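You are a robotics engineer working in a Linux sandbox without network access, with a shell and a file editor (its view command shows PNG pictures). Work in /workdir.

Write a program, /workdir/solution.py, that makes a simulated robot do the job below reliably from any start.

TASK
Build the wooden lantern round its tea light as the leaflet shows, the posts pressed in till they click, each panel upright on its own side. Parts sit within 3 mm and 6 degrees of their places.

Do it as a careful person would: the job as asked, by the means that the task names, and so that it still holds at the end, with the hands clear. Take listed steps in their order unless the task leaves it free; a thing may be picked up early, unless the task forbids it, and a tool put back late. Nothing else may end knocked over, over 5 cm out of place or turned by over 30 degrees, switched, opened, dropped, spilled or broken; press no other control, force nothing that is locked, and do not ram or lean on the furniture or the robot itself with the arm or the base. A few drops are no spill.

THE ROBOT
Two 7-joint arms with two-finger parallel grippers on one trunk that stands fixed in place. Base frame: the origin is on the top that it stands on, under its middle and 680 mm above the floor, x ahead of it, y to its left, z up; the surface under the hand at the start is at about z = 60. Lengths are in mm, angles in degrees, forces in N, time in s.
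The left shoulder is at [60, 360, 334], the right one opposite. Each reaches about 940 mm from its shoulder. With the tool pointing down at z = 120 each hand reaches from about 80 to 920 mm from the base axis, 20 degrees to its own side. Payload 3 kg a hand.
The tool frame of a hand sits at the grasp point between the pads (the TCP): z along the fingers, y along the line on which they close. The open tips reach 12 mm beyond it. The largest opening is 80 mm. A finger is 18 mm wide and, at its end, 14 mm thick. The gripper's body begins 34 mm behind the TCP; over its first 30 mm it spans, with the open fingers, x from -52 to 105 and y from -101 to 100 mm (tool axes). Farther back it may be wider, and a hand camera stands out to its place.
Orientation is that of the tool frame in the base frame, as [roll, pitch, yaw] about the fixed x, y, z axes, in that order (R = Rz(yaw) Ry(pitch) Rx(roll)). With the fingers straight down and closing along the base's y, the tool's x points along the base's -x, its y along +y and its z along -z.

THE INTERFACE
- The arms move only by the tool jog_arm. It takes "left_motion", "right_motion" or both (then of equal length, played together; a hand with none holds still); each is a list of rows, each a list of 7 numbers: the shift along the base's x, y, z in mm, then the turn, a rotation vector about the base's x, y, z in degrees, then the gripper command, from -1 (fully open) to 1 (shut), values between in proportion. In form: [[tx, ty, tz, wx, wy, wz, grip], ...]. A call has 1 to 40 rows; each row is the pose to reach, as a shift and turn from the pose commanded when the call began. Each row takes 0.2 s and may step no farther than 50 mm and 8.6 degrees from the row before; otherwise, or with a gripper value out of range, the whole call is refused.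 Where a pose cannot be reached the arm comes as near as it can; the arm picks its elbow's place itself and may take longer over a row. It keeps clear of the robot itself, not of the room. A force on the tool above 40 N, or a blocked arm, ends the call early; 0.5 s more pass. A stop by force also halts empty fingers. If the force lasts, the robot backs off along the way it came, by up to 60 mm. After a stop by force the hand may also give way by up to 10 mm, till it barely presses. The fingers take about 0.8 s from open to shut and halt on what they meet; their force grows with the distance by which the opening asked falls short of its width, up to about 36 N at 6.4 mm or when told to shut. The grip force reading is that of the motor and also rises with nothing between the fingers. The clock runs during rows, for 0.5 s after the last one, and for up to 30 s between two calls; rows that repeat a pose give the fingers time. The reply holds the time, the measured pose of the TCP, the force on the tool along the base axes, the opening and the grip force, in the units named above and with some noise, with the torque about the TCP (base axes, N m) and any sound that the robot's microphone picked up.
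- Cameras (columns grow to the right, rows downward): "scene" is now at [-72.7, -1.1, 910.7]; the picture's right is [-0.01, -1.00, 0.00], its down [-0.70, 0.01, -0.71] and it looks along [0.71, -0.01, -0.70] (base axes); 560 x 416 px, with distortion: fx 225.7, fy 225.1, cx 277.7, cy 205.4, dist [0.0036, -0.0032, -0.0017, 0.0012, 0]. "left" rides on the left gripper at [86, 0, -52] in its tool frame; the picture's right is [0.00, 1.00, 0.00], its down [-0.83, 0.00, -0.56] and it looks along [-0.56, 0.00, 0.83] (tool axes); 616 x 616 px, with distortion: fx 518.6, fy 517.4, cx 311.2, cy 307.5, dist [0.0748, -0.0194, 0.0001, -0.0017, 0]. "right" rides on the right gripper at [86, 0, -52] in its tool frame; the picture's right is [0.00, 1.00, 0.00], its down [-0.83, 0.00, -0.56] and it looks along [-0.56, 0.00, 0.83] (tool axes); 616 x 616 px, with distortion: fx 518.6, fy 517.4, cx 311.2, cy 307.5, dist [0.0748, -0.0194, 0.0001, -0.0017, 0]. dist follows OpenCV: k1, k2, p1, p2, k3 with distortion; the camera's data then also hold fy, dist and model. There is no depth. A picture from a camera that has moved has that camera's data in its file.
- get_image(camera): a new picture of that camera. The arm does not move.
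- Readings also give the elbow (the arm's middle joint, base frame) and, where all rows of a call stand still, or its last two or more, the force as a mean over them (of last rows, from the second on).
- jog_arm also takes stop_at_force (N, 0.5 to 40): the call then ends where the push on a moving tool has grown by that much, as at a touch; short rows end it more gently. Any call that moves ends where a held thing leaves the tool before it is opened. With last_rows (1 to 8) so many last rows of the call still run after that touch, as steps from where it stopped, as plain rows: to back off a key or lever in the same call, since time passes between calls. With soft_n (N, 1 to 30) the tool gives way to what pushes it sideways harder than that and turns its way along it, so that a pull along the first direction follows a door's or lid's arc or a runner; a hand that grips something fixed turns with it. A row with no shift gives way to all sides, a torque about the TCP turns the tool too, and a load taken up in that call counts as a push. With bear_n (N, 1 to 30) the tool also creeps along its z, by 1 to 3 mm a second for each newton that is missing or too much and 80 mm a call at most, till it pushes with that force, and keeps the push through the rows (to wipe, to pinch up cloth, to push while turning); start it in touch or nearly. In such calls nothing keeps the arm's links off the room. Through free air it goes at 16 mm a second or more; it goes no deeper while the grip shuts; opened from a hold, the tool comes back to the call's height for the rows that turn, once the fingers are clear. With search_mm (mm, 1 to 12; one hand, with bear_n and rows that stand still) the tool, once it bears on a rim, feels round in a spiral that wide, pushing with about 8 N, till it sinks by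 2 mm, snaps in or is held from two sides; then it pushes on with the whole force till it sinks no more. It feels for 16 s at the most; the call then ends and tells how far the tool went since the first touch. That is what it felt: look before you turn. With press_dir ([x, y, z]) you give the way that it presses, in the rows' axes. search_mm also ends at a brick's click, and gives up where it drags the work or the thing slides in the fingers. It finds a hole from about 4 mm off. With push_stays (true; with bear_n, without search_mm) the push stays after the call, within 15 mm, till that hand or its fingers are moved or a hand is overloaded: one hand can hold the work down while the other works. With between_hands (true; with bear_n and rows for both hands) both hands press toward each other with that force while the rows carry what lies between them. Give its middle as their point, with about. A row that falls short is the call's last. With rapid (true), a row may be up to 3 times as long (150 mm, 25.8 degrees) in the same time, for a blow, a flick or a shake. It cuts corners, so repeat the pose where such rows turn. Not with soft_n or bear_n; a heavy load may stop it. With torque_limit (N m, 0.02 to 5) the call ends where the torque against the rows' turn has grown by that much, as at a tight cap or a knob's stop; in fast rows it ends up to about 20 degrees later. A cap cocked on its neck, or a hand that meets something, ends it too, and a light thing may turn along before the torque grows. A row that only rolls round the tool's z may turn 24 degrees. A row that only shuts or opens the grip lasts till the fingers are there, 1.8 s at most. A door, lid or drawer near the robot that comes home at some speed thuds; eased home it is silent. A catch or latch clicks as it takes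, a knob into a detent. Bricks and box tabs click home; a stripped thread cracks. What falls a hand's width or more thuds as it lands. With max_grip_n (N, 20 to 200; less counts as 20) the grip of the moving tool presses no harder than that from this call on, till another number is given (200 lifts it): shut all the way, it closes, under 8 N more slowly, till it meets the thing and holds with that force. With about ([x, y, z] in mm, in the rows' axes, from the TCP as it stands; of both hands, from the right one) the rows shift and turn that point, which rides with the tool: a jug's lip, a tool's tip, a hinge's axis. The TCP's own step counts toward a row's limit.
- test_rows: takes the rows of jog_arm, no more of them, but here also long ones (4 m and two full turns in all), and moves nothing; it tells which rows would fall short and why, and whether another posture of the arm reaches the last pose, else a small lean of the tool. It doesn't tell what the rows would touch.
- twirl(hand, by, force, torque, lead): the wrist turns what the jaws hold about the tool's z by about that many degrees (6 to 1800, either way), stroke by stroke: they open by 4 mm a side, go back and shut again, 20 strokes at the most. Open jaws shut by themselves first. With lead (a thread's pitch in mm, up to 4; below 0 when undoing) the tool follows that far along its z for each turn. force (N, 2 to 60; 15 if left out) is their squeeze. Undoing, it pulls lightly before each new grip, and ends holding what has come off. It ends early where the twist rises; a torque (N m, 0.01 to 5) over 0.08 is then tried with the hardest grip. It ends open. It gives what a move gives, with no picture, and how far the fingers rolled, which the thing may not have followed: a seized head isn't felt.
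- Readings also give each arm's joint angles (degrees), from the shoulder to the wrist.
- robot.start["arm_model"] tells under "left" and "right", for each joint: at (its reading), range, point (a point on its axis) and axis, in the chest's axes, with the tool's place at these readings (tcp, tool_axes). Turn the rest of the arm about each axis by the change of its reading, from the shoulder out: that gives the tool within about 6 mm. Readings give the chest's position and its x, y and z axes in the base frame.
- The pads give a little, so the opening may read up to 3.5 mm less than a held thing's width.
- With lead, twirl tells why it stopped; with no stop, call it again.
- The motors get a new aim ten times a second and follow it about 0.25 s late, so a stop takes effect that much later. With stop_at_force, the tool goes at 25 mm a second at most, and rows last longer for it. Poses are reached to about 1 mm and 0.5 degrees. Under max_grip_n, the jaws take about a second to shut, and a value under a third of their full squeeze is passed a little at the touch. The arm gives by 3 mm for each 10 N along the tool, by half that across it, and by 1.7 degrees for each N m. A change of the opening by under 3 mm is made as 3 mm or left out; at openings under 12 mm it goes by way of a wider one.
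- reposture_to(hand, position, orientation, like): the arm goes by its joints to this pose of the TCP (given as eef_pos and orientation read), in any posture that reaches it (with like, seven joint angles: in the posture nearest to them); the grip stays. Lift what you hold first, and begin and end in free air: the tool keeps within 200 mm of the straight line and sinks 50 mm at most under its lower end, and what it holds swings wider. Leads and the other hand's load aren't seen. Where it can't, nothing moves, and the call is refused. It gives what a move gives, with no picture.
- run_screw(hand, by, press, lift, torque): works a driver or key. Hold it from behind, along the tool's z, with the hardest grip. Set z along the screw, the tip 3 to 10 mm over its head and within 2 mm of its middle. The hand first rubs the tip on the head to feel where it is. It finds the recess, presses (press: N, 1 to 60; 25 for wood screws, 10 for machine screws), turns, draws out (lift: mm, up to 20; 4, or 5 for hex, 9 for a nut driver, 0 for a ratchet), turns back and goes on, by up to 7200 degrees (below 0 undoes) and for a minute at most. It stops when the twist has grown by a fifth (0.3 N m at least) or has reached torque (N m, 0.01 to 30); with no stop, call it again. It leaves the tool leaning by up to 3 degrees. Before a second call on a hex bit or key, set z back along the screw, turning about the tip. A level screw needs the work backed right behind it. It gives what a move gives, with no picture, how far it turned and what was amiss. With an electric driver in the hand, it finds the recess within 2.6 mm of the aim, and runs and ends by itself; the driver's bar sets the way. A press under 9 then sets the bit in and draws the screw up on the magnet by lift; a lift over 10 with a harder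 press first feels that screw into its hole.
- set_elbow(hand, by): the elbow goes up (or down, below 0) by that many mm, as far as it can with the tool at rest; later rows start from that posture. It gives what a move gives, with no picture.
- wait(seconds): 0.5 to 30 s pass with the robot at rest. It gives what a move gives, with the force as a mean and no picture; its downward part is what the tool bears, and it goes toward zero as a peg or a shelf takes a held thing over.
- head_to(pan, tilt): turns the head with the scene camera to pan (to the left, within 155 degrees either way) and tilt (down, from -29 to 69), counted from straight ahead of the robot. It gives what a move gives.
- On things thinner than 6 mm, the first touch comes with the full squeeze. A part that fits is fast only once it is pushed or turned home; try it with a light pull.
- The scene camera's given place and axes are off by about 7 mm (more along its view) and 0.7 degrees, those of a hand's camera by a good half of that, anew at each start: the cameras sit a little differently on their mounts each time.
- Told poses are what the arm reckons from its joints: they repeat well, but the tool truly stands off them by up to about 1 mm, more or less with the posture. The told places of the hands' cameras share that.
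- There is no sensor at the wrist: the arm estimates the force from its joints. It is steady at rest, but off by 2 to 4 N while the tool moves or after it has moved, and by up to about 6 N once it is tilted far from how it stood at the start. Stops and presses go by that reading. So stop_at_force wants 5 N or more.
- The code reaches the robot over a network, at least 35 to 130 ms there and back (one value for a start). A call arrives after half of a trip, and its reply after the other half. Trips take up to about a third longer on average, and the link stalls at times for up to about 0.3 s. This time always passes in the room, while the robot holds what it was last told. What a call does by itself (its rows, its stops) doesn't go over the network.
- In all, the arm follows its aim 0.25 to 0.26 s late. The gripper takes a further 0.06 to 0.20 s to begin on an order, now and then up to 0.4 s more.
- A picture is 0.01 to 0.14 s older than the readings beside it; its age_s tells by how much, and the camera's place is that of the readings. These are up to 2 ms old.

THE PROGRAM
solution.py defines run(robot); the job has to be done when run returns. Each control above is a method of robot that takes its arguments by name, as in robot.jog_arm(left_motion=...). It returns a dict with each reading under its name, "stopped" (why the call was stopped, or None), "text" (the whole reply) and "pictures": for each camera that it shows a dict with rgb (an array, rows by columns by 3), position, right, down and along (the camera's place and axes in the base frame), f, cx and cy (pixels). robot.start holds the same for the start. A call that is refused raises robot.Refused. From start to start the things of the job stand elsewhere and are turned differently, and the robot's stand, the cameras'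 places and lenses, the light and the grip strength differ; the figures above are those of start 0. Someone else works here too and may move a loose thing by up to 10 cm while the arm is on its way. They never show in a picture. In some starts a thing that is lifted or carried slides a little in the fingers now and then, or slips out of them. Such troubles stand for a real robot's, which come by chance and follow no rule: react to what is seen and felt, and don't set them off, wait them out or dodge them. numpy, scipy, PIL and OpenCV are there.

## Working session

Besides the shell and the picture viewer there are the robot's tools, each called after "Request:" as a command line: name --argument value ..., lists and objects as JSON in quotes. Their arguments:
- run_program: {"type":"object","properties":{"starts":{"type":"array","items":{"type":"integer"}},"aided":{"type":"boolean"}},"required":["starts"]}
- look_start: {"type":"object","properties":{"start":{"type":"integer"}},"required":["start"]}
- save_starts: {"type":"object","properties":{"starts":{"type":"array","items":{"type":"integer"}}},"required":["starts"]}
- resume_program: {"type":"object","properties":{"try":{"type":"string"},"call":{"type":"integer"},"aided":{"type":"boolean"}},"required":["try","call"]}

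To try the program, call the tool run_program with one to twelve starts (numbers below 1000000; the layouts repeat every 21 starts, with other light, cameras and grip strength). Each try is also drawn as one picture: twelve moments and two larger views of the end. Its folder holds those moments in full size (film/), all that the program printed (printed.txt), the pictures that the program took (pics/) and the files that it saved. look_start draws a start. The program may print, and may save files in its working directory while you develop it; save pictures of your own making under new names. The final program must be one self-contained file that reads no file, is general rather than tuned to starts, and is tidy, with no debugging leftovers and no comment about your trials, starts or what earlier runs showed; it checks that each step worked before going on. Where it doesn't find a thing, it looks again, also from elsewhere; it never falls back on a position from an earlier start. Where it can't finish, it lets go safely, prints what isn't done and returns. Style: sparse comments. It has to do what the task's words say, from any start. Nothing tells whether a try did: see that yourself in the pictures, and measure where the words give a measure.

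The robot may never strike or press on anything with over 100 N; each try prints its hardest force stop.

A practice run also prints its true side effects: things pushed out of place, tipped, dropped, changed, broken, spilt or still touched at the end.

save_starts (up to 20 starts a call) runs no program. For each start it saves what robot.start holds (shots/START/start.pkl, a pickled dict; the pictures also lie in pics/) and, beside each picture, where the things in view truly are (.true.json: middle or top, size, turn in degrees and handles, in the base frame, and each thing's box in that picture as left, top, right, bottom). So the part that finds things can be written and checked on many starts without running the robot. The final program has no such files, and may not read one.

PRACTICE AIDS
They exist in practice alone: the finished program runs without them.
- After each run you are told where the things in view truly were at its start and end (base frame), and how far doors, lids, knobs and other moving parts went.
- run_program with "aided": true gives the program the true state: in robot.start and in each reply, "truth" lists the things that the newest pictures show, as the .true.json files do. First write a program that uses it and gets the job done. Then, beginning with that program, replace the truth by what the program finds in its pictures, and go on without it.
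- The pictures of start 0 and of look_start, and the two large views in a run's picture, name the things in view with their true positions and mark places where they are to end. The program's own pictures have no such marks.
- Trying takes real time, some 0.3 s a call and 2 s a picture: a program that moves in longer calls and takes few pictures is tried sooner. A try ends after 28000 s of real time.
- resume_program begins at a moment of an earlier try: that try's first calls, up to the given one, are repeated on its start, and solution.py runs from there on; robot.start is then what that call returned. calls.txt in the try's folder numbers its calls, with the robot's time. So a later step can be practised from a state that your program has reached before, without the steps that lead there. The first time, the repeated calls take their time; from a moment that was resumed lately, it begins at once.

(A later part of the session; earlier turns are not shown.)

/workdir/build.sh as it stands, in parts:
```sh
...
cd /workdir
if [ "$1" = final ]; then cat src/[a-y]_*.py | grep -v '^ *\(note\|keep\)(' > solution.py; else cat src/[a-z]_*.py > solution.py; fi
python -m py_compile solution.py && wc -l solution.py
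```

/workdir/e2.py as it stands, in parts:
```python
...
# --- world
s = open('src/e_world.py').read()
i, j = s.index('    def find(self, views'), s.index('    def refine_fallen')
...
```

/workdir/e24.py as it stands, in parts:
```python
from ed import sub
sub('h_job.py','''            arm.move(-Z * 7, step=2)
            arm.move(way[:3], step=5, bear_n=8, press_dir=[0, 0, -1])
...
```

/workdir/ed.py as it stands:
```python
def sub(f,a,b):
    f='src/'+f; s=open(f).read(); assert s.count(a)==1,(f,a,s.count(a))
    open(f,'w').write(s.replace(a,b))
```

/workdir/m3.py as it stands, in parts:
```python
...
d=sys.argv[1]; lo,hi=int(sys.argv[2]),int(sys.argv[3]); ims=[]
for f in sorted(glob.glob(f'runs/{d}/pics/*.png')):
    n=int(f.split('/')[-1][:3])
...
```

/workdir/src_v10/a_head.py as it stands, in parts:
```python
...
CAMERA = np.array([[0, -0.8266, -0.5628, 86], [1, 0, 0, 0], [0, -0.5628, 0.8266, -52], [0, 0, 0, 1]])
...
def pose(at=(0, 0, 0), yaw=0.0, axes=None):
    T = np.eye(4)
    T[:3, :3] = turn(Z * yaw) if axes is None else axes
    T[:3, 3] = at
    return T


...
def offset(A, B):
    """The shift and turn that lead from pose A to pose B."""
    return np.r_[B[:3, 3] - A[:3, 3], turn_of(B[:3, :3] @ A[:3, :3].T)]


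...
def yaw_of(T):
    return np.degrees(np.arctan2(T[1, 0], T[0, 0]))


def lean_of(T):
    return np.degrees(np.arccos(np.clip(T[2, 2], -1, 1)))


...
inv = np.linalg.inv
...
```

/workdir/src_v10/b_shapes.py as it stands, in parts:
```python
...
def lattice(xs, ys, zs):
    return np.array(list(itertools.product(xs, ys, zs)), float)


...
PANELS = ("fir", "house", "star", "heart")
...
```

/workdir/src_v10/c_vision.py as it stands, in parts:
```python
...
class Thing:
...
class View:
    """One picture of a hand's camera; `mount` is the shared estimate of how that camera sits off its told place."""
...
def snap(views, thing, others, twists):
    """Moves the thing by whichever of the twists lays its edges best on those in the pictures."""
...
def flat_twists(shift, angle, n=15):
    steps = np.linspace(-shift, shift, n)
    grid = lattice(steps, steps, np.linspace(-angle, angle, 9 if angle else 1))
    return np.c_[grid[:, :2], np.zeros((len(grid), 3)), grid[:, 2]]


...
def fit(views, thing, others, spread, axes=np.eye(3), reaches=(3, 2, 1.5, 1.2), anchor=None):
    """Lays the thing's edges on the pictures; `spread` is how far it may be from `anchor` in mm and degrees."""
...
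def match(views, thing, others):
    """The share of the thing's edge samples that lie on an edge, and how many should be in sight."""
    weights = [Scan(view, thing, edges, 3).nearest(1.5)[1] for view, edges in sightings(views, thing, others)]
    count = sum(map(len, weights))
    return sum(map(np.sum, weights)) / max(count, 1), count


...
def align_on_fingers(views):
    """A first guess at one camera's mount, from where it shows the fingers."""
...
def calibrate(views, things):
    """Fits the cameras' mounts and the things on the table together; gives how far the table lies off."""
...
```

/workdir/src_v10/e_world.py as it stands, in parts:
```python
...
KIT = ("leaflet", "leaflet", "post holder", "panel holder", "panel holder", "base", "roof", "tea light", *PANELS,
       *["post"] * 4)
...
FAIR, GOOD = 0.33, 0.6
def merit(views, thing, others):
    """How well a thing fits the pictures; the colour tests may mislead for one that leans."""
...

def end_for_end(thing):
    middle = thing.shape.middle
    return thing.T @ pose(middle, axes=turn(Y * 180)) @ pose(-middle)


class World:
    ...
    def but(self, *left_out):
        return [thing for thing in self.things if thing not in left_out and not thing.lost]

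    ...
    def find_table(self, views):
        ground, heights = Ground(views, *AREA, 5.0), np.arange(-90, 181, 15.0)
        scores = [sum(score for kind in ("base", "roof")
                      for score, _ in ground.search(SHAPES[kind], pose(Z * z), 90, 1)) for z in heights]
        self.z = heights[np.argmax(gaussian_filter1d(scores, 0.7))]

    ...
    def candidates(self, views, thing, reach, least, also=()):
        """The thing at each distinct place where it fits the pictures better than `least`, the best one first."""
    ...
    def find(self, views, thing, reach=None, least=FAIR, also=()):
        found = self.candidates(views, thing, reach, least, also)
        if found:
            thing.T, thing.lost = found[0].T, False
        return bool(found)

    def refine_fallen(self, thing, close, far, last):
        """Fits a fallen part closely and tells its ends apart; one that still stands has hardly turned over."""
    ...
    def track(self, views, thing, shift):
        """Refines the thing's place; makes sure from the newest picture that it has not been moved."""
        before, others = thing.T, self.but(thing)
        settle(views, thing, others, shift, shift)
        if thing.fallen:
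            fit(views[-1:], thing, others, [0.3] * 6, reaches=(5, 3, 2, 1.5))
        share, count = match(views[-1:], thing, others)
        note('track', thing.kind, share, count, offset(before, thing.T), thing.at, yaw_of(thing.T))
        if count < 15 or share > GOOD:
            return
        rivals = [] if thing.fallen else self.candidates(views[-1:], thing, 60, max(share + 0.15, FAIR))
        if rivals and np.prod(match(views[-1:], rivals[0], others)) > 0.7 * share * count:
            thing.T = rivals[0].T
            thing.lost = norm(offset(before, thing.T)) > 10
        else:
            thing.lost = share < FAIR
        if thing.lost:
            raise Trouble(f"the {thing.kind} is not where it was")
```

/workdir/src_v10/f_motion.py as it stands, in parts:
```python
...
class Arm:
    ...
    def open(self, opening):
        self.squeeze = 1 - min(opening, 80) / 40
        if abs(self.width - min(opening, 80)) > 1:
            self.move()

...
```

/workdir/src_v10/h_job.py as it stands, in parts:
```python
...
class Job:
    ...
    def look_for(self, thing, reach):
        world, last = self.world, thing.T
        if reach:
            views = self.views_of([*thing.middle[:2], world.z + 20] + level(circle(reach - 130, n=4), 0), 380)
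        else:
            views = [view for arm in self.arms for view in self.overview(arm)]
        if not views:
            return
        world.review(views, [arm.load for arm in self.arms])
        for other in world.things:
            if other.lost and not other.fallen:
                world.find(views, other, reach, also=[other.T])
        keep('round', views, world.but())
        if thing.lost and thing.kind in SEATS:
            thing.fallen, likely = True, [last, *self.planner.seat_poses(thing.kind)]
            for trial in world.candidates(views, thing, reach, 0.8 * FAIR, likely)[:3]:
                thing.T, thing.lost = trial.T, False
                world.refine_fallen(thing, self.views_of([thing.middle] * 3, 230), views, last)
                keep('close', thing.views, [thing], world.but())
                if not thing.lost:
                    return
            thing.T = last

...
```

View /workdir/v/m3.png

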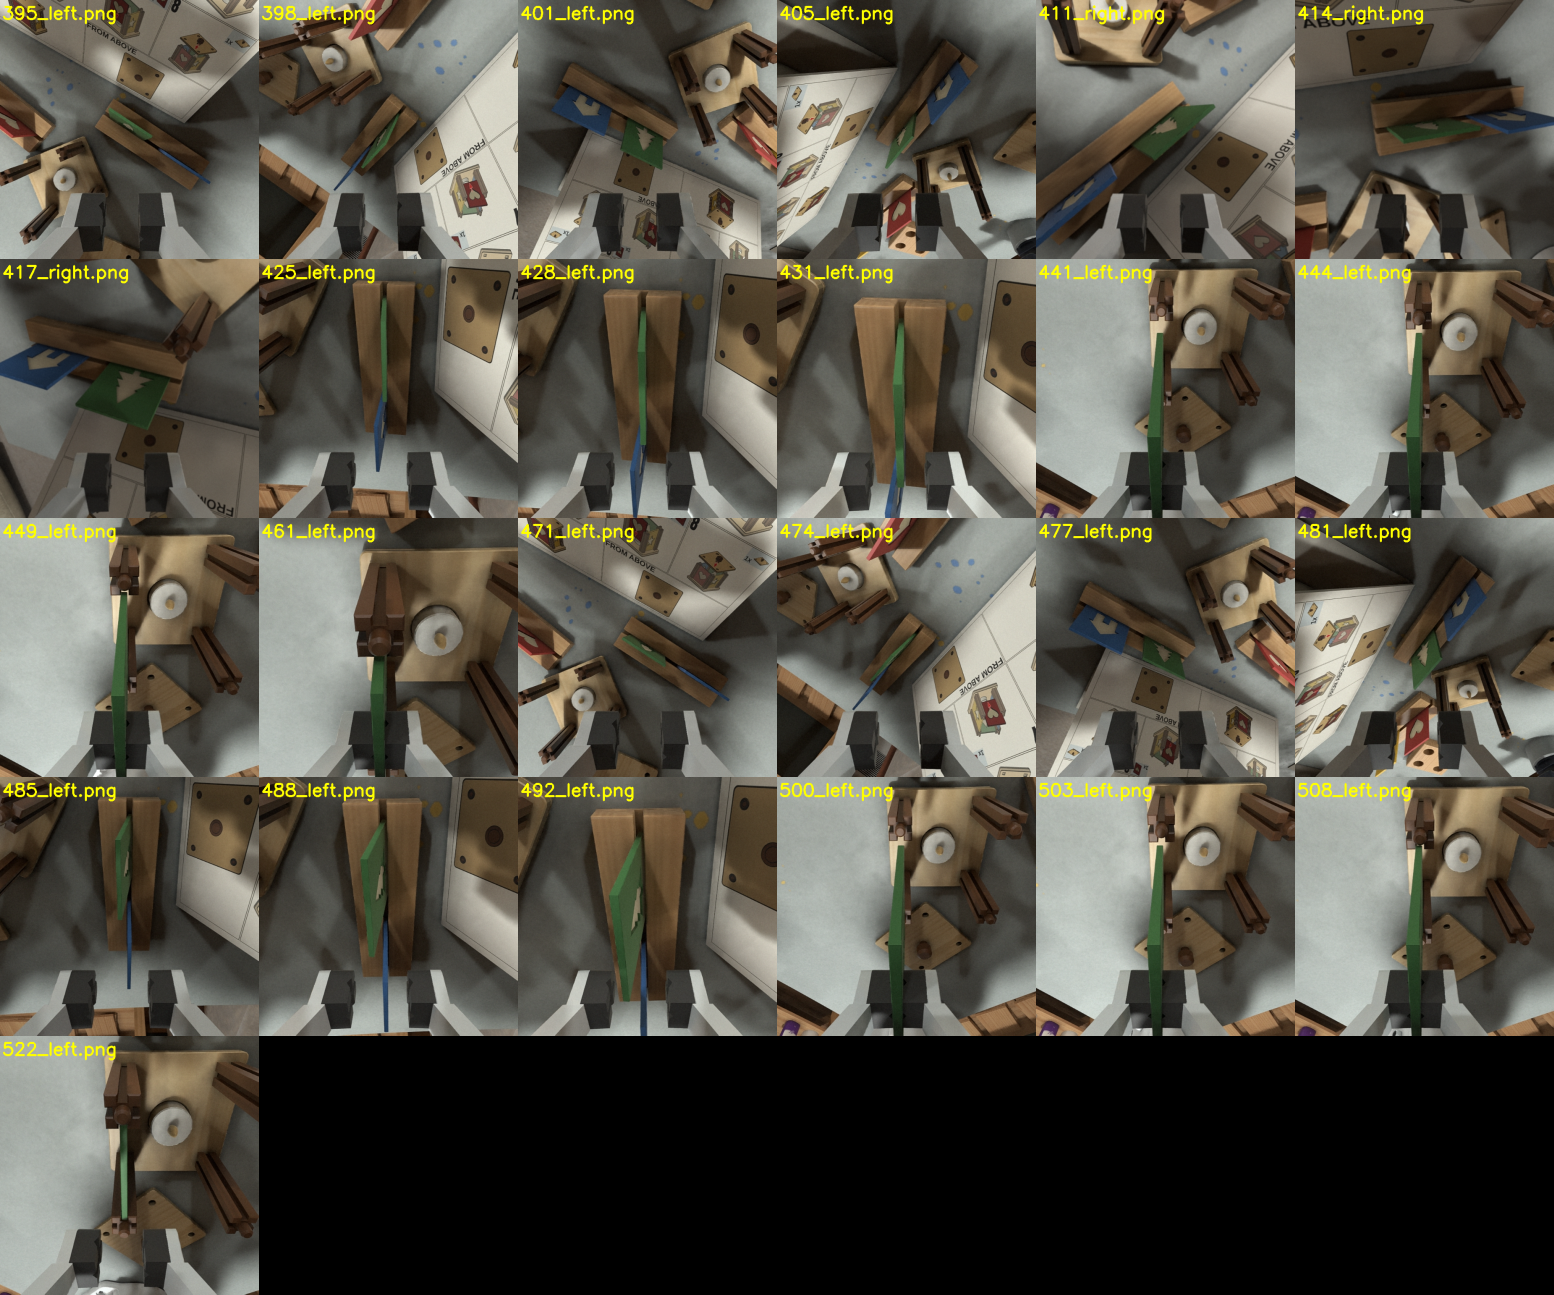

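```bash
cd /workdir && cat src/z_dev.py; sed -n '/^class Thing/,/^class View/p' src/b_shapes.py src/c_vision.py | head -70; sed -n '/^def fit(/,/^def /p;/^def snap(/,/^def /p;/^def free_twists/,/^def /p;/^def flat_twists/,/^def /p;/^def match(/,/^def /p' src/c_vision.py
```

```text
# ---- development only
import pickle, traceback, time, re
np.set_printoptions(precision=2, suppress=True, linewidth=200)
_LOG = open('log.txt', 'w'); _N = [0, 0]; _TRUTH = {}; _KEYS = set()
def _s(a):
    if isinstance(a, (float, np.floating)): return f'{a:.2f}'
    if isinstance(a, (list, tuple)): return '(' + ', '.join(map(_s, a)) + ')'
    return str(a)
def note(*a):
    _LOG.write(' '.join(map(_s, a)) + '\n'); _LOG.flush()
def _peak():
    import resource; return resource.getrusage(resource.RUSAGE_SELF).ru_maxrss // 1024
def keep(tag, views, things, others=None):
    _N[1] += 1
    def plain(t): return (t.kind, t.T.copy(), t.shape.__dict__.copy())
    d = dict(views=[(v.image.astype(np.uint8), v.focal, v.middle, v.lens, v.tool, v.mount.copy(), v.slack.copy(), v.opening) for v in views],
             things=[plain(t) for t in things], others=[plain(t) for t in (others or []) if t not in things])
    pickle.dump(d, open(f'k{_N[1]:03d}_{tag}.pkl', 'wb')); note('   kept', f'k{_N[1]:03d}_{tag}', _peak())
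_vinit = View.__init__
def _vi(self, picture, tool, opening, mount):
    _vinit(self, picture, tool, opening, mount); self.opening = opening
View.__init__ = _vi
class _Spy:
    def __init__(self, robot): self.r = robot; self.start = robot.start; self.Refused = robot.Refused; _KEYS.update(robot.start)
    def inject(self, name, k):
        job = _JOB[0]; arm = job and job.carrier
        if not arm or name not in ('jog_arm', 'reposture_to') or arm.other.load: return None
        h = arm.hand; kind = arm.load.kind
        if name == 'jog_arm' and (h + '_motion' not in k or 'bear_n' in k) or k.get('hand', h) != h: return None
        if _TRAVEL and (name == 'jog_arm' or job.planner.setbacks): return None
        if _LOW and (job.planner.setbacks or kind not in SEATS or name != 'jog_arm' or not any(norm(arm.load.at[:2] - T[:2, 3]) < 5 and -3 < arm.load.at[2] - T[2, 3] - HANDLING[kind].entry < 18 for T in job.planner.seat_poses(kind))): return None
        if _RNG[0].random() >= _INJECT.get(kind, _INJECT.get('panel' if kind in PANELS else '', 0)) or _DROPS[kind] >= 1 + (kind == 'post'): return None
        _DROPS[kind] += 1
        if name == 'jog_arm':
            rows = k[h + '_motion']; rows = rows[:_RNG[0].integers(1, len(rows) + 1)]
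            self.r.jog_arm(**{**k, h + '_motion': rows})
        else:
            q = arm.q + _RNG[0].uniform(0.1, 1) * (np.array(k['like']) - arm.q); T = arm.chain.forward(q[None])[0]
            self.r.reposture_to(hand=h, position=T[:3, 3].tolist(), orientation=Rotation.from_matrix(T[:3, :3]).as_euler('xyz', degrees=True).tolist(), like=q.tolist())
        g = max(-1, 1 - (arm.hold + 8) / 40)
        self.r.jog_arm(**{h + '_motion': [[0, 0, 0, 0, 0, 0, g]] * 2}); _N[0] += 2
        r = self.r.jog_arm(**{h + '_motion': [[0, 0, 0, 0, 0, 0, 1]] * 3})
        note('INJECTED', kind, apply(tool_reading(r, h) @ arm.grip, arm.load.shape.middle))
        return r
    def __getattr__(self, name):
        def f(**k):
            _N[0] += 1
            try: r = self.inject(name, k) or getattr(self.r, name)(**k)
            except self.Refused as e:
                note(f'  #{_N[0]} {name} REFUSED', str(e)[:300]); raise
            if name not in ('get_image', 'wait', 'test_rows'):
                h = k.get('hand') or ('left' if 'left_motion' in k else 'right')
                what = np.array(k[h + '_motion'][-1]) if name == 'jog_arm' else np.array(k.get('position', [0]))
                extra = np.abs(np.array(k['like']) - r[h + '_joint angles']).max().round(1) if 'like' in k else ''
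                note(f'  #{_N[0]} t{r["t"]:.1f} {name[:3]} {h[0]}', what, '->', np.array(r[h + '_eef_pos']), 'F', np.array(r[h + '_ft_force']), 'w', r[h + '_width'], r[h + '_finger_force'], extra, r['stopped'] or '')
            if set(r) - _KEYS: note('    KEYS', {k: r[k] for k in set(r) - _KEYS if k != 'pictures'}); _KEYS.update(r)
            for line in r['text'].split('\n'):
                if not re.match(r'(t|left_\w+|right_\w+|left_joint angles|right_joint angles|left_mean force|right_mean force|left joints allow.*|right joints allow.*|stops so far|chest position|chest axes|head pan, tilt|truth):', line) and name != 'get_image' and line.strip(): note('    TEXT', line[:400])
            now = {}
            for t in r.get('truth') or []:
                now.setdefault(t['name'], []).append((*t['centre'], t['yaw'], t['tilt']))
            for n, L in now.items():
                for e in L:
                    if e not in _TRUTH.get(n, []) and 'type' not in n: note('      TRUE', n, *[int(x) for x in e])
                _TRUTH[n] = (L + _TRUTH.get(n, []))[:8] if len(L) > 1 or n in ('corner post', 'panel holder', 'leaflet') else L
            return r
        return f
_INJECT = {}; _UPTO = 1; _TRAVEL = False; _LOW = False; _HIDE = [False]
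_JOB = [None]; _RNG = [None]; _DROPS = collections.Counter()
_jinit = Job.__init__
def _ji(self, robot):
    _jinit(self, robot); _JOB[0] = self; _RNG[0] = np.random.default_rng(int(sum(p['rgb'].sum() for p in (robot.start.get('pictures') or {}).values())))
Job.__init__ = _ji
_insert = Job.insert
def _ins(self, arm, level):
    r = _insert(self, arm, level)
    if _HIDE[0] and len(self.planner.fitted) == 2 + _N[0] % 3 and self.link.clicks:
        _HIDE[0] = False; self.link.clicks -= 1; note('INJECTED hidden click'); return False
    return r
Job.insert = _ins
_LOSE = set(); _BLOCK = set()
_place = Job.place
def _pl(self, arm, seat, q):
    kind = arm.load.kind
    if kind in _LOSE:
        _LOSE.discard(kind); arm.other.park(); arm.travel(q); self.lantern.lost = True; self.lantern.T = shifted(self.lantern.T, [30, -25, 0]); note('INJECTED lost lantern'); raise Trouble('injected loss')
    if kind in _BLOCK:
        _BLOCK.discard(kind); arm.travel(q); note('INJECTED block'); raise Blocked('injected block')
    return _place(self, arm, seat, q)
Job.place = _pl
_adv = Job.advance
def _ad(self):
    if len(self.planner.fitted) >= _UPTO: self.planner.setbacks = 99
    else: _adv(self)
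Job.advance = _ad
_run = run
def run(robot):
    t0 = time.process_time()
    try: _run(_Spy(robot))
    except Exception:
        note(traceback.format_exc()); print(traceback.format_exc()[-100:]); s = _Spy(robot); s.wait(seconds=2); [s.get_image(camera=c) for c in ('scene', 'left', 'right')]
    note('cpu', time.process_time() - t0); note('peak', _peak())
class Thing:
    def __init__(self, kind, T, shape=None):
        self.kind, self.T, self.shape = kind, T, shape or SHAPES[kind]
        self.lost = self.fallen = self.tumbled = self.clicked = False
        self.origin, self.views = T, []  # where it was taken from; the pictures that it was found in after a fall

    @property
    def at(self):
        return self.T[:3, 3]

    @property
    def middle(self):
        return apply(self.T, self.shape.middle)

    @property
    def cloud(self):
        return apply(self.T, self.shape.cloud)

    def holds(self, points, grow):
        local = apply(inv(self.T), points)[:, None]
        return (np.abs(local - self.shape.boxes[:, :3]) < self.shape.boxes[:, 3:] + grow).all(2).any(1)


HUES = {  # middle, tolerance, least saturation
    "post": (-29, 13, 0.1), "fir": (-126, 20, 0.14), "house": (131, 22, 0.14), "star": (-78, 8, 0.35),
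    "heart": (-3, 10, 0.28),
}


def ramp(value, low, high):
    return np.clip((value - low) / (high - low), 0, 1)


def packed(plane):
    """A measure in bytes, to spare memory, with its lowest value and its step."""
    low, step = plane.min(), np.ptp(plane) / 255 + 1e-9
    return np.rint((plane - low) / step).astype(np.uint8), low, step


class View:
def snap(views, thing, others, twists):
    """Moves the thing by whichever of the twists lays its edges best on those in the pictures."""
    votes = -1e-3 * norm(twists, axis=1)
    for view, edges in sightings(views, thing, others):
        edges = edges[::1 + len(edges) // 300]
        reach = min(np.abs(twists @ Scan(view, thing, edges, 1).rows.T).max(), 90)
        votes += Scan(view, thing, edges, np.ceil(reach)).agreement(twists, max(1.0, reach / 14))
    thing.T = nudged(thing.T, twists[votes.argmax()])


def flat_twists(shift, angle, n=15):
def flat_twists(shift, angle, n=15):
    steps = np.linspace(-shift, shift, n)
    grid = lattice(steps, steps, np.linspace(-angle, angle, 9 if angle else 1))
    return np.c_[grid[:, :2], np.zeros((len(grid), 3)), grid[:, 2]]


def free_twists(thing, shift, angle, n=2500):
def free_twists(thing, shift, angle, n=2500):
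    strewn = np.random.default_rng(0).normal(size=(n, 6)) * np.linspace(0, 0.6, n)[:, None]
    spin = angle * strewn[:, 3:]
    return np.c_[shift * strewn[:, :3] + np.cross(np.radians(spin), thing.at - thing.middle), spin]


def fit(views, thing, others, spread, axes=np.eye(3), reaches=(3, 2, 1.5, 1.2), anchor=None):
def fit(views, thing, others, spread, axes=np.eye(3), reaches=(3, 2, 1.5, 1.2), anchor=None):
    """Lays the thing's edges on the pictures; `spread` is how far it may be from `anchor` in mm and degrees."""
    anchor = thing.T if anchor is None else anchor
    frame = np.kron(np.eye(2), axes)
    prior = frame @ np.diag(1 / np.square(spread)) @ frame.T
    seen = sightings(views, thing, others)
    for reach in reaches:
        H, b = prior.copy(), prior @ offset(thing.T, anchor)
        for view, edges in seen:
            scan = Scan(view, thing, edges, np.ceil(2 * reach))
            misses, weights = scan.nearest(reach)
            H += scan.rows.T @ (scan.rows * weights[:, None])
            b += scan.rows.T @ (weights * misses)
        thing.T = nudged(thing.T, np.linalg.solve(H, b))


def match(views, thing, others):
def match(views, thing, others):
    """The share of the thing's edge samples that lie on an edge, and how many should be in sight."""
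    weights = [Scan(view, thing, edges, 3).nearest(1.5)[1] for view, edges in sightings(views, thing, others)]
    count = sum(map(len, weights))
    return sum(map(np.sum, weights)) / max(count, 1), count


def colour_match(views, thing, others):
```

```bash
cd /workdir && sed -n '/^class View/,/def hidden/p' src/c_vision.py | head -60; cat runs/039_start276/pics/375_left.json | head -c 700; echo; grep -n "def lattice" -A3 src/b_shapes.py; grep -n "def calibrate" -A32 src/c_vision.py
```

```text
class View:
    """One picture of a hand's camera; `mount` is the shared estimate of how that camera sits off its told place."""

    def __init__(self, picture, tool, opening, mount):
        self.image = np.ascontiguousarray(picture["rgb"], np.uint8)
        self.focal = np.array([picture["f"], picture.get("fy", picture["f"])])
        self.middle = np.array([picture["cx"], picture["cy"]])
        self.lens = np.asarray(picture.get("dist", np.zeros(5)), float)
        self.tool, self.mount, self.slack = tool, mount, np.zeros(6)
        self.fingers = Thing("fingers", tool, fingers_shape(opening))
        self.place()

    def place(self):
        self.fingers.T = nudged(self.tool, self.slack)
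        self.T = self.fingers.T @ CAMERA @ nudged(np.eye(4), self.mount)
        self.free = self.uncovered([(self.fingers.T, box) for box in self.fingers.shape.boxes])

    def uncovered(self, boxes):
        mask = np.ones(self.image.shape[:2], np.uint8)
        for T, box in boxes:
            corners = apply(T, box[:3] + lattice(*[(-1, 1)] * 3) * (box[3:] + 0.8))
            if self.rays(corners)[2].min() > 10:
                cv2.fillConvexPoly(mask, cv2.convexHull(self.project(corners)[0].astype(np.int32)), 0)
        return mask

    def clear_of(self, things):
        """Where the picture shows neither the fingers nor the tall parts of these things."""
        tall = [(thing.T, box) for thing in things for box in thing.shape.boxes if box[5] > 15]
        return self.free * self.uncovered(tall)

    def rays(self, points):
        T = self.T.astype(points.dtype)
        c = (points - T[:3, 3]) @ T[:3, :3]
        depth = np.maximum(c[..., 2], 1)
        return np.clip(c[..., 0] / depth, -1.6, 1.6), np.clip(c[..., 1] / depth, -1.6, 1.6), depth

    def project(self, points):
        x, y, depth = self.rays(points)
        (k1, k2, p1, p2, k3), (fx, fy), (cx, cy) = self.lens.tolist(), self.focal.tolist(), self.middle.tolist()
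        r2 = x * x + y * y
        radial = 1 + r2 * (k1 + r2 * (k2 + r2 * k3))
        u = (x * radial + 2 * p1 * x * y + p2 * (r2 + 2 * x * x)) * fx + cx
        v = (y * radial + 2 * p2 * x * y + p1 * (r2 + 2 * y * y)) * fy + cy
        height, width = self.image.shape[:2]
        return np.stack([u, v], -1), (depth > 20) & (u > 4) & (v > 4) & (u < width - 5) & (v < height - 5)

    def channels(self):
        """Colour measures, and under "grain" the local edge direction as a doubled angle."""
        soft = cv2.GaussianBlur(self.image.astype(np.float32), (0, 0), 1.0)
        r, g, b = np.log(soft + 8).transpose(2, 0, 1)
        tint, grey = np.dstack([r - g, b - g]), soft.mean(2)
        some = np.vstack([tint[::6, ::6].reshape(-1, 2), np.zeros((50, 2), np.float32)])
        red, blue = (tint - np.median(some[norm(some, axis=1) < 0.2], 0)).transpose(2, 0, 1)
        hue, saturation = np.degrees(np.arctan2(blue, red)), np.hypot(red, blue)
        dx, dy = (cv2.Sobel(soft, cv2.CV_32F, k, 1 - k) / (8 * grey[..., None] + 200) for k in (1, 0))
        grain = cv2.GaussianBlur(np.dstack([(dx * dx - dy * dy).sum(2), 2 * (dx * dy).sum(2)]), (0, 0), 1.6)
        planes = {"grain": grain / (norm(grain, axis=2, keepdims=True) + 0.02 ** 2),
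                  "bright": np.log(grey + 8), "warm": np.clip(r - b, -0.2, 0.8), "vivid": saturation,
                  **{kind: ramp(np.abs(hue - middle), width + 8, width) * ramp(saturation, 0.6 * least, 1.3 * least)
{"position": [486.6, -131.6, 232.0], "right": [0.8465, -0.5324, -0.0021], "down": [-0.3865, -0.6171, 0.6854], "along": [-0.3663, -0.5794, -0.7281], "f": 518.6, "cx": 311.2, "cy": 307.5, "fy": 517.4, "dist": [0.0748, -0.0194, 0.0001, -0.0017, 0], "model": "radial", "age_s": 0.025}
29:def lattice(xs, ys, zs):
30-    return np.array(list(itertools.product(xs, ys, zs)), float)
31-
32-
274:def calibrate(views, things):
275-    """Fits the cameras' mounts and the things on the table together; gives how far the table lies off."""
276-    for view in views:
277-        view.place()
278-    mounts = list({id(view.mount): view.mount for view in views}.values())
279-    blocks = np.arange(6 * (len(mounts) + len(views) + len(things))).reshape(-1, 6) + 1
280-    at = dict(zip(map(id, [*mounts, *views, *things]), blocks))
281-    seen = [(thing, *pair) for thing in things for pair in sightings(views, thing, things)]
282-    seen += [(view.fingers, *pair) for view in views for pair in sightings([view], view.fingers, [])]
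283-    rise = 0.0
284-    for reach in (10, 10, 8, 6, 5, 4, 3, 2, 2, 1.5, 1.2, 1.2):
285-        H, b = np.zeros((blocks.size + 1,) * 2), np.zeros(blocks.size + 1)
286-        for thing, view, edges in seen:
287-            fingers = thing is view.fingers
288-            scan = Scan(view, thing, edges, np.ceil(2 * reach))
289-            misses, weights = scan.nearest(reach)
290-            R = view.T[:3, :3]
291-            index, J = at[id(view.mount)], -twist_rows(scan.rate @ R, (scan.points - view.T[:3, 3]) @ R)
292-            if not fingers:
293-                index = np.r_[index, at[id(view)], at[id(thing)], 0]
294-                J = np.c_[J, -twist_rows(scan.rate, scan.points - view.tool[:3, 3]), scan.rows, scan.rate[:, 2]]
295-            H[np.ix_(index, index)] += J.T @ (J * weights[:, None])
296-            b[index] += J.T @ (weights * misses)
297-        priors = [(m, m, [4] * 3 + [0.4] * 3) for m in mounts] + [(v, v.slack, [0.25] * 3 + [0.03] * 3) for v in views]
298-        priors += [(t, np.zeros(6), [9, 9, 1e-3, 1e-3, 1e-3, 9]) for t in things]
299-        for owner, value, spread in priors:
300-            index = at[id(owner)]
301-            H[index, index] += 1 / np.square(spread)
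302-            b[index] -= value / np.square(spread)
303-        H[0, 0] += 0.01
304-        step = np.linalg.solve(H, b)
305-        for owner, value, _ in priors[:len(mounts) + len(views)]:
306-            value += step[at[id(owner)]]
```

```bash
cd /workdir && cat > e25.py <<'E'
from ed import sub
sub('src/e_world.py', '''def end_for_end(thing):''', '''def try_leaning(views, panel, others, start):
    """A panel may lean to either side in its holder."""
    trial, axes = Thing(panel.kind, start), start[:3, :3]
    along, across, lean = lattice(np.linspace(-4, 4, 9), np.linspace(-6, 6, 17), np.linspace(-9, 9, 25)).T[..., None]
    snap(views, trial, others, np.c_[along * axes[:, 0] + across * axes[:, 1], lean * axes[:, 0]])
    fit(views, trial, others, [4, 4, 0.4, 2, 0.1, 3], axes)
    if match(views[-1:], trial, others)[0] > GOOD:
        panel.T = trial.T


def end_for_end(thing):''')
sub('src/e_world.py', '''reaches=(5, 3, 2, 1.5))
''', '''reaches=(5, 3, 2, 1.5))
        elif thing.kind in PANELS and match(views[-1:], thing, others)[0] < GOOD:
            try_leaning(views, thing, others, before)
''')
E
cat ed.py; python e25.py; diff -r src src_v10 | head -30
cat > t46.py <<'E'
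import sys, json, glob, types
src=''.join(open(f).read() for f in sorted(glob.glob(sys.argv[1]+'/[a-y]_*.py')))
def note(*a):
    if a[0]=='track': print('     track', a[1], round(a[2],2), a[3], np.round(a[4],1))
def keep(*a): pass
exec(src)
def load(d,n,opening,mounts):
    f=glob.glob(f'runs/{d}/pics/{n:03d}_*.png')[0]; p=json.load(open(f[:-3]+'json')); p['rgb']=cv2.imread(f)[...,::-1]
    u,_,v=np.linalg.svd(np.array([p['right'],p['down'],p['along']]).T)
    return View(p, pose(p['position'],axes=u@v)@inv(CAMERA), opening, mounts['left' in f])
def scene(d):
    ns=sorted(int(f.split('/')[-1].split('_')[0]) for f in glob.glob(f'runs/{d}/pics/*.png'))[3:15]
    mounts=[np.zeros(6),np.zeros(6)]; views=[load(d,n,60,mounts) for n in ns]; w=World()
    align_on_fingers(views[:4]); align_on_fingers(views[4:8]); w.find_table(views[:8])
    for n in (8,12):
        w.things=[Thing(k,pose()) for k in KIT]
        for t in w.things: t.lost=True; w.find(views[:n],t)
        w.z+=calibrate(views[:n],w.but())
        w.z+=calibrate(views,w.but())
    w.things=[t for t in w.things if t.kind in PANELS or t.kind=='panel holder']
    return w,mounts
cases={'039_start276':[('fir',[],[335,339,342]),('fir',[360,363,366,370],[375,378,381]),('fir',[385,388,391,396],[399,402]),('fir',[405,408,411,416],[419,422]),('fir',[428,431,436,440],[446,449,453]),('house',[],[488]),('house',[493,496,499,503],[509]),('house',[514,517,520,524],[530]),('house',[535,538,541,545],[551,554,557])],
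 '039_start268':[('fir',[],[373,377,380]),('fir',[471,474,477,481],[485,488,492]),('house',[],[527,530,533])]}
for d,L in cases.items():
    w,m=scene(d)
    for kind,looks,picks in L:
        if kind=='house': w.things=[t for t in w.things if t.kind!='fir']
        t=[t for t in w.things if t.kind==kind][0]
        if looks:
            t.lost=True; t.T=pose(t.at*[1,1,0]+Z*(w.z+4),yaw_of(t.T)); w.find([load(d,n,30,m) for n in looks],t,130,also=[t.T])
        print(d,kind,picks); views=[]
        try:
            for n,s in zip(picks,(6,2,1.5)):
                views.append(load(d,n,24,m)); w.track(views,t,s)
        except Trouble as e: print('     !!',e); t.lost=False
        print('     lean',round(lean_of(t.T),1))
E
(python t46.py src_v10 > o46a.txt 2>&1 &); python t46.py src > o46b.txt 2>&1; sleep 3; paste <(cut -c1-72 o46a.txt | awk '{printf "%-74s\n",$0}') <(cut -c1-72 o46b.txt) | head -0; echo OLD; cut -c1-80 o46a.txt; echo NEW; cut -c1-80 o46b.txt
```

```text
def sub(f,a,b):
    f='src/'+f; s=open(f).read(); assert s.count(a)==1,(f,a,s.count(a))
    open(f,'w').write(s.replace(a,b))
OLD
039_start276 fir [335, 339, 342]
     track fir 0.92 91 [ 0.9 -0.5  0.  -0.1 -0.1 -0.2]
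     track fir 0.92 91 [-0.1 -0.   0.  -0.1  0.  -0.1]
     track fir 0.81 91 [-0.  -0.   0.2 -0.1 -0.   0.1]
     lean 0.2
039_start276 fir [375, 378, 381]
     track fir 0.36 156 [-2.   0.4 -0.   0.1  0.   3.9]
     track fir 0.44 166 [-2.5  1.5 -0.4 -0.   0.1 -1.6]
     track fir 0.36 173 [-1.5  0.8 -0.2  0.   0.   0.4]
     lean 0.7
039_start276 fir [399, 402]
     track fir 0.63 148 [ 2.1  5.  -0.1  0.1  0.2 -0.1]
     track fir 0.33 82 [-0.1  0.   0.2  0.1  0.2 -0.1]
     !! the fir is not where it was
     lean 0.3
039_start276 fir [419, 422]
     track fir 0.25 156 [-5.8 -5.4  0.  -0.  -0.   4.5]
     !! the fir is not where it was
     lean 0.0
039_start276 fir [446, 449, 453]
     track fir 0.5 82 [-1.3 -6.4 -0.  -0.1 -0.1  0.9]
     track fir 0.59 82 [ 0.2  0.   0.2 -0.1 -0.1 -0.2]
     track fir 0.46 82 [-0.  -0.1  0.7 -0.1 -0.1  0.1]
     lean 0.2
039_start276 house [488]
     track house 0.15 152 [ 6.3 -5.9 -0.   0.   0.  -4.1]
     !! the house is not where it was
     lean 0.1
039_start276 house [509]
     track house 0.31 152 [-1.5 -4.5 -0.   0.   0.1  6.5]
     !! the house is not where it was
     lean 0.5
039_start276 house [530]
     track house 0.34 152 [-0.7  3.3 -0.1 -0.  -0.   6.7]
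     lean 0.4
039_start276 house [551, 554, 557]
     track house 0.55 82 [ 3.3 -5.9 -0.  -0.  -0.1 -0. ]
     track house 0.58 82 [ 1.8  3.1  0.  -0.  -0.1  0.1]
     track house 0.54 82 [ 0.1  0.   0.1 -0.  -0.1 -0. ]
     lean 0.2
039_start268 fir [373, 377, 380]
     track fir 0.81 90 [ 1.   0.4 -0.6  0.  -0.   0.1]
     track fir 0.88 152 [ 0.4 -0.  -0.9 -0.   0.1 -0.1]
     track fir 0.69 152 [ 0.1  0.  -0.1 -0.1  0.   0.2]
     lean 0.2
039_start268 fir [485, 488, 492]
     track fir 0.41 177 [ 4.5 -4.2 -0.1 -0.  -0.1 -2.9]
     track fir 0.71 152 [ 1.1 -0.8 -0.1  0.   0.2  1.4]
     track fir 0.63 151 [-0.3 -0.1 -0.2  0.   0.1 -0.5]
     lean 0.1
039_start268 house [527, 530, 533]
     track house 0.94 87 [ 3.1  1.4 -0.4  0.   0.  -0.4]
     track house 0.82 156 [ 0.3 -0.2 -0.4  0.  -0.1  0.1]
     track house 0.81 156 [ 0.  -0.  -0.1  0.   0.  -0. ]
     lean 0.1
NEW
039_start276 fir [335, 339, 342]
     track fir 0.92 91 [ 0.9 -0.5  0.  -0.1 -0.1 -0.2]
     track fir 0.92 91 [-0.1 -0.   0.  -0.1  0.  -0.1]
     track fir 0.81 91 [-0.  -0.   0.2 -0.1 -0.   0.1]
     lean 0.2
039_start276 fir [375, 378, 381]
     track fir 0.36 156 [-2.   0.4 -0.   0.1  0.   3.9]
     track fir 0.44 166 [-2.5  1.5 -0.4 -0.   0.1 -1.6]
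     track fir 0.36 173 [-1.5  0.8 -0.2  0.   0.   0.4]
     lean 0.7
039_start276 fir [399, 402]
     track fir 0.63 148 [ 2.1  5.  -0.1  0.1  0.2 -0.1]
     track fir 0.33 82 [-0.1  0.   0.2  0.1  0.2 -0.1]
     !! the fir is not where it was
     lean 0.3
039_start276 fir [419, 422]
     track fir 0.25 156 [-5.8 -5.4  0.  -0.  -0.   4.5]
     !! the fir is not where it was
     lean 0.0
039_start276 fir [446, 449, 453]
     track fir 0.5 82 [-1.3 -6.4 -0.  -0.1 -0.1  0.9]
     track fir 0.59 82 [ 0.2  0.   0.2 -0.1 -0.1 -0.2]
     track fir 0.46 82 [-0.  -0.1  0.7 -0.1 -0.1  0.1]
     lean 0.2
039_start276 house [488]
     track house 0.15 152 [ 6.3 -5.9 -0.   0.   0.  -4.1]
     !! the house is not where it was
     lean 0.1
039_start276 house [509]
     track house 0.31 152 [-1.5 -4.5 -0.   0.   0.1  6.5]
     !! the house is not where it was
     lean 0.5
039_start276 house [530]
     track house 0.34 152 [-0.7  3.3 -0.1 -0.  -0.   6.7]
     lean 0.4
039_start276 house [551, 554, 557]
     track house 0.55 82 [ 3.3 -5.9 -0.  -0.  -0.1 -0. ]
     track house 0.58 82 [ 1.8  3.1  0.  -0.  -0.1  0.1]
     track house 0.54 82 [ 0.1  0.   0.1 -0.  -0.1 -0. ]
     lean 0.2
039_start268 fir [373, 377, 380]
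     track fir 0.81 90 [ 1.   0.4 -0.6  0.  -0.   0.1]
     track fir 0.88 152 [ 0.4 -0.  -0.9 -0.   0.1 -0.1]
     track fir 0.69 152 [ 0.1  0.  -0.1 -0.1  0.   0.2]
     lean 0.2
039_start268 fir [485, 488, 492]
     track fir 0.41 177 [ 4.5 -4.2 -0.1 -0.  -0.1 -2.9]
     track fir 0.71 152 [ 1.1 -0.8 -0.1  0.   0.2  1.4]
     track fir 0.63 151 [-0.3 -0.1 -0.2  0.   0.1 -0.5]
     lean 0.1
039_start268 house [527, 530, 533]
     track house 0.94 87 [ 3.1  1.4 -0.4  0.   0.  -0.4]
     track house 0.82 156 [ 0.3 -0.2 -0.4  0.  -0.1  0.1]
     track house 0.81 156 [ 0.  -0.  -0.1  0.   0.  -0. ]
     lean 0.1Traceback (most recent call last):
  File "/workdir/e25.py", line 2, in <module>
    sub('src/e_world.py', '''def end_for_end(thing):''', '''def try_leaning(views, panel, others, start):
    ~~~^^^^^^^^^^^^^^^^^^^^^^^^^^^^^^^^^^^^^^^^^^^^^^^^^^^^^^^^^^^^^^^^^^^^^^^^^^^^^^^^^^^^^^^^^^^^^^^^^^
        """A panel may lean to either side in its holder."""
        ^^^^^^^^^^^^^^^^^^^^^^^^^^^^^^^^^^^^^^^^^^^^^^^^^^^^
    ...<7 lines>...
    
    
    def end_for_end(thing):''')
    ^^^^^^^^^^^^^^^^^^^^^^^^^^^
  File "/workdir/ed.py", line 2, in sub
    f='src/'+f; s=open(f).read(); assert s.count(a)==1,(f,a,s.count(a))
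                  ~~~~^^^
FileNotFoundError: [Errno 2] No such file or directory: 'src/src/e_world.py'
```

```bash
cd /workdir && sed -i "s#'src/e_world.py'#'e_world.py'#" e25.py && python e25.py && diff -r src src_v10 | wc -l && python t46.py src 2>&1 | cut -c1-80
```

```text
15
039_start276 fir [335, 339, 342]
     track fir 0.92 91 [ 0.9 -0.5  0.  -0.1 -0.1 -0.2]
     track fir 0.92 91 [-0.1 -0.   0.  -0.1  0.  -0.1]
     track fir 0.81 91 [-0.  -0.   0.2 -0.1 -0.   0.1]
     lean 0.2
039_start276 fir [375, 378, 381]
     track fir 0.36 156 [-2.   0.4 -0.   0.1  0.   3.9]
     track fir 0.44 166 [-2.5  1.5 -0.4 -0.   0.1 -1.6]
     track fir 0.36 173 [-1.5  0.8 -0.2  0.   0.   0.4]
     lean 0.7
039_start276 fir [399, 402]
     track fir 0.63 148 [ 2.1  5.  -0.1  0.1  0.2 -0.1]
     track fir 0.33 82 [-0.1  0.   0.2  0.1  0.2 -0.1]
     !! the fir is not where it was
     lean 0.3
039_start276 fir [419, 422]
     track fir 0.25 156 [-5.8 -5.4  0.  -0.  -0.   4.5]
     !! the fir is not where it was
     lean 0.0
039_start276 fir [446, 449, 453]
     track fir 0.61 82 [ 3.5 -6.8 -0.1 -0.2 -0.3  0.9]
     track fir 0.56 82 [ 0.3  0.4  0.1 -0.  -0.  -0.2]
     track fir 0.42 82 [-0.2 -0.3  0.4 -0.  -0.   0.1]
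     !! the fir is not where it was
     lean 0.1
039_start276 house [488]
     track house 0.15 152 [ 6.3 -5.9 -0.   0.   0.  -4.1]
     !! the house is not where it was
     lean 0.1
039_start276 house [509]
     track house 0.61 152 [-3.5 -0.1 -0.1  3.   5.1 -0.7]
     lean 6.2
039_start276 house [530]
     track house 0.56 152 [ 0.2 -4.4  0.   0.   0.   0.8]
     lean 0.2
039_start276 house [551, 554, 557]
     track house 0.82 152 [-3.7  1.9  0.   3.3  5.5  0.3]
     track house 0.84 152 [ 0.1  0.3  0.5  0.  -0.1 -0. ]
     track house 0.83 152 [ 0.1  0.2  0.3  0.  -0.1 -0. ]
     lean 6.5
039_start268 fir [373, 377, 380]
     track fir 0.81 90 [ 1.   0.4 -0.6  0.  -0.   0.1]
     track fir 0.88 152 [ 0.4 -0.  -0.9 -0.   0.1 -0.1]
     track fir 0.69 152 [ 0.1  0.  -0.1 -0.1  0.   0.2]
     lean 0.2
039_start268 fir [485, 488, 492]
     track fir 0.41 177 [ 4.5 -4.2 -0.1 -0.  -0.1 -2.9]
     track fir 0.71 152 [ 1.1 -0.8 -0.1  0.   0.2  1.4]
     track fir 0.63 151 [-0.3 -0.1 -0.2  0.   0.1 -0.5]
     lean 0.1
039_start268 house [527, 530, 533]
     track house 0.94 87 [ 3.1  1.4 -0.4  0.   0.  -0.4]
     track house 0.82 156 [ 0.3 -0.2 -0.4  0.  -0.1  0.1]
     track house 0.81 156 [ 0.  -0.  -0.1  0.   0.  -0. ]
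     lean 0.1
```

```bash
cd /workdir && cp src_v10/e_world.py src/e_world.py && cat > e26.py <<'E'
from ed import sub
sub('h_job.py', '''        world, last = self.world, thing.T
        if reach:
''', '''        world, last = self.world, thing.T
        thing.fallen |= thing.kind in PANELS and self.planner.setbacks > 1  # it may lean in its holder
        if reach:
''')
E
python e26.py; diff -r src src_v10
python - <<'E'
s=open('t46.py').read()
s=s.replace("t.lost=True; t.T=pose(t.at*[1,1,0]+Z*(w.z+4),yaw_of(t.T)); w.find([load(d,n,30,m) for n in looks],t,130,also=[t.T])",
"t.lost=True; t.fallen=True; last=t.T=pose(t.at*[1,1,0]+Z*(w.z+4),yaw_of(t.T)); far=[load(d,n,30,m) for n in looks]; c=w.candidates(far,t,130,0.8*FAIR,[last]); t.T,t.lost=c[0].T,False; w.refine_fallen(t,far[:3],far,last); print('found',not t.lost,'lean',round(lean_of(t.T),1),'merit',round(merit(far,t,w.but(t)),2))")
s=s.replace("print(d,kind,picks); views=[]","print(d,kind,picks); views=list(t.views) if looks else []")
open('t47.py','w').write(s)
E
python t47.py src 2>&1 | cut -c1-80
```

```text
diff -r src/h_job.py src_v10/h_job.py
72d71
<         thing.fallen |= thing.kind in PANELS and self.planner.setbacks > 1  # it may lean in its holder
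039_start276 fir [335, 339, 342]
     track fir 0.92 91 [ 0.9 -0.5  0.  -0.1 -0.1 -0.2]
     track fir 0.92 91 [-0.1 -0.   0.  -0.1  0.  -0.1]
     track fir 0.81 91 [-0.  -0.   0.2 -0.1 -0.   0.1]
     lean 0.2
found True lean 6.8 merit 0.74
039_start276 fir [375, 378, 381]
     track fir 0.71 182 [-0.4  0.3  0.2  0.1 -0.2 -0.5]
     track fir 0.74 183 [-0.2  0.2 -0.   0.1  0.  -0.1]
     track fir 0.77 183 [ 0.2  0.1  0.3  0.  -0.2  0. ]
     lean 6.6
found True lean 6.6 merit 0.75
039_start276 fir [399, 402]
     track fir 0.76 176 [-0.4  0.4  0.1  0.1  0.1 -0.1]
     track fir 0.74 182 [ 0.3 -0.   0.2 -0.  -0.1  0. ]
     lean 6.7
found True lean 6.9 merit 0.74
039_start276 fir [419, 422]
     track fir 0.72 182 [-0.2 -0.1  0.3  0.1 -0.2  0.1]
     track fir 0.82 176 [ 0.2 -0.1  0.1 -0.1 -0.2  0.1]
     lean 6.6
found True lean 6.5 merit 0.76
039_start276 fir [446, 449, 453]
     track fir 0.58 161 [-0.4  0.1 -0.1  0.9  1.   0.4]
     track fir 0.49 155 [-0.7  0.9  0.4  0.4  0.6 -0. ]
     track fir 0.38 152 [ 0.1  0.9 -0.2 -0.3 -0.7 -1.6]
     lean 7.7
039_start276 house [488]
     track house 0.15 152 [ 6.3 -5.9 -0.   0.   0.  -4.1]
     !! the house is not where it was
     lean 0.1
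found True lean 6.7 merit 0.8
039_start276 house [509]
     track house 0.27 152 [-0.6  0.1  0.2  0.4  0.4 -0. ]
     !! the house is not where it was
     lean 7.3
found True lean 6.5 merit 0.8
039_start276 house [530]
     track house 0.33 152 [-0.9  0.5 -0.   0.4  0.4  0.3]
     lean 7.0
found True lean 6.8 merit 0.8
039_start276 house [551, 554, 557]
     track house 0.37 152 [-0.6  0.3  0.2  0.4  0.4  0.3]
     track house 0.33 152 [-0.2  0.1  0.3  0.   0.1  0.2]
     !! the house is not where it was
     lean 7.3
039_start268 fir [373, 377, 380]
     track fir 0.81 90 [ 1.   0.4 -0.6  0.  -0.   0.1]
     track fir 0.88 152 [ 0.4 -0.  -0.9 -0.   0.1 -0.1]
     track fir 0.69 152 [ 0.1  0.  -0.1 -0.1  0.   0.2]
     lean 0.2
found True lean 6.5 merit 0.79
039_start268 fir [485, 488, 492]
     track fir 0.86 153 [ 0.4 -0.2 -0.1 -0.1 -0.   0.1]
     track fir 0.87 153 [ 0.2 -0.2  0.2 -0.1 -0.  -0. ]
     track fir 0.9 153 [-0.2 -0.  -0.   0.   0.1 -0. ]
     lean 6.5
039_start268 house [527, 530, 533]
     track house 0.94 87 [ 3.1  1.4 -0.4  0.   0.  -0.4]
     track house 0.82 156 [ 0.3 -0.2 -0.4  0.  -0.1  0.1]
     track house 0.81 156 [ 0.  -0.  -0.1  0.   0.  -0. ]
     lean 0.1
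```

```bash
cd /workdir && cat > t48.py <<'E'
exec(open('t46.py').read().split('cases=')[0])
d='039_start276'; w,m=scene(d); print(np.round(m,2))
for kind,looks,picks in [('fir',[428,431,436,440],[446,449,453]),('house',[535,538,541,545],[551,554,557])]:
    if kind=='house': w.things=[t for t in w.things if t.kind!='fir']
    t=[t for t in w.things if t.kind==kind][0]
    t.lost=True; t.fallen=True; last=t.T; far=[load(d,n,30,m) for n in looks]; c=w.candidates(far,t,130,0.8*FAIR,[last]); t.T,t.lost=c[0].T,False; w.refine_fallen(t,far[:3],far,last)
    R=t.T; near=[load(d,n,24,m) for n in picks]; o=w.but(t)
    snap(near,t,o,flat_twists(5,0)); fit(near,t,o,[1,1,1,0.3,0.3,0.3])
    print(kind, np.round(offset(R,t.T),1), [np.round(match([v],t,o),2) for v in near])
E
python t48.py src
```

```text
[[ 1.54 -0.7  -1.36  0.09 -0.12  0.1 ]
 [ 0.61 -0.1  -0.19  0.19  0.03 -0.23]]
fir [ 1.2 -0.8  0.4  0.1 -0.   0.1] [array([  0.73, 182.  ]), array([  0.76, 182.  ]), array([  0.75, 181.  ])]
house [ 1.7 -0.9  0.3 -0.1 -0.3 -0. ] [array([  0.8, 152. ]), array([  0.86, 152.  ]), array([  0.83, 152.  ])]
```

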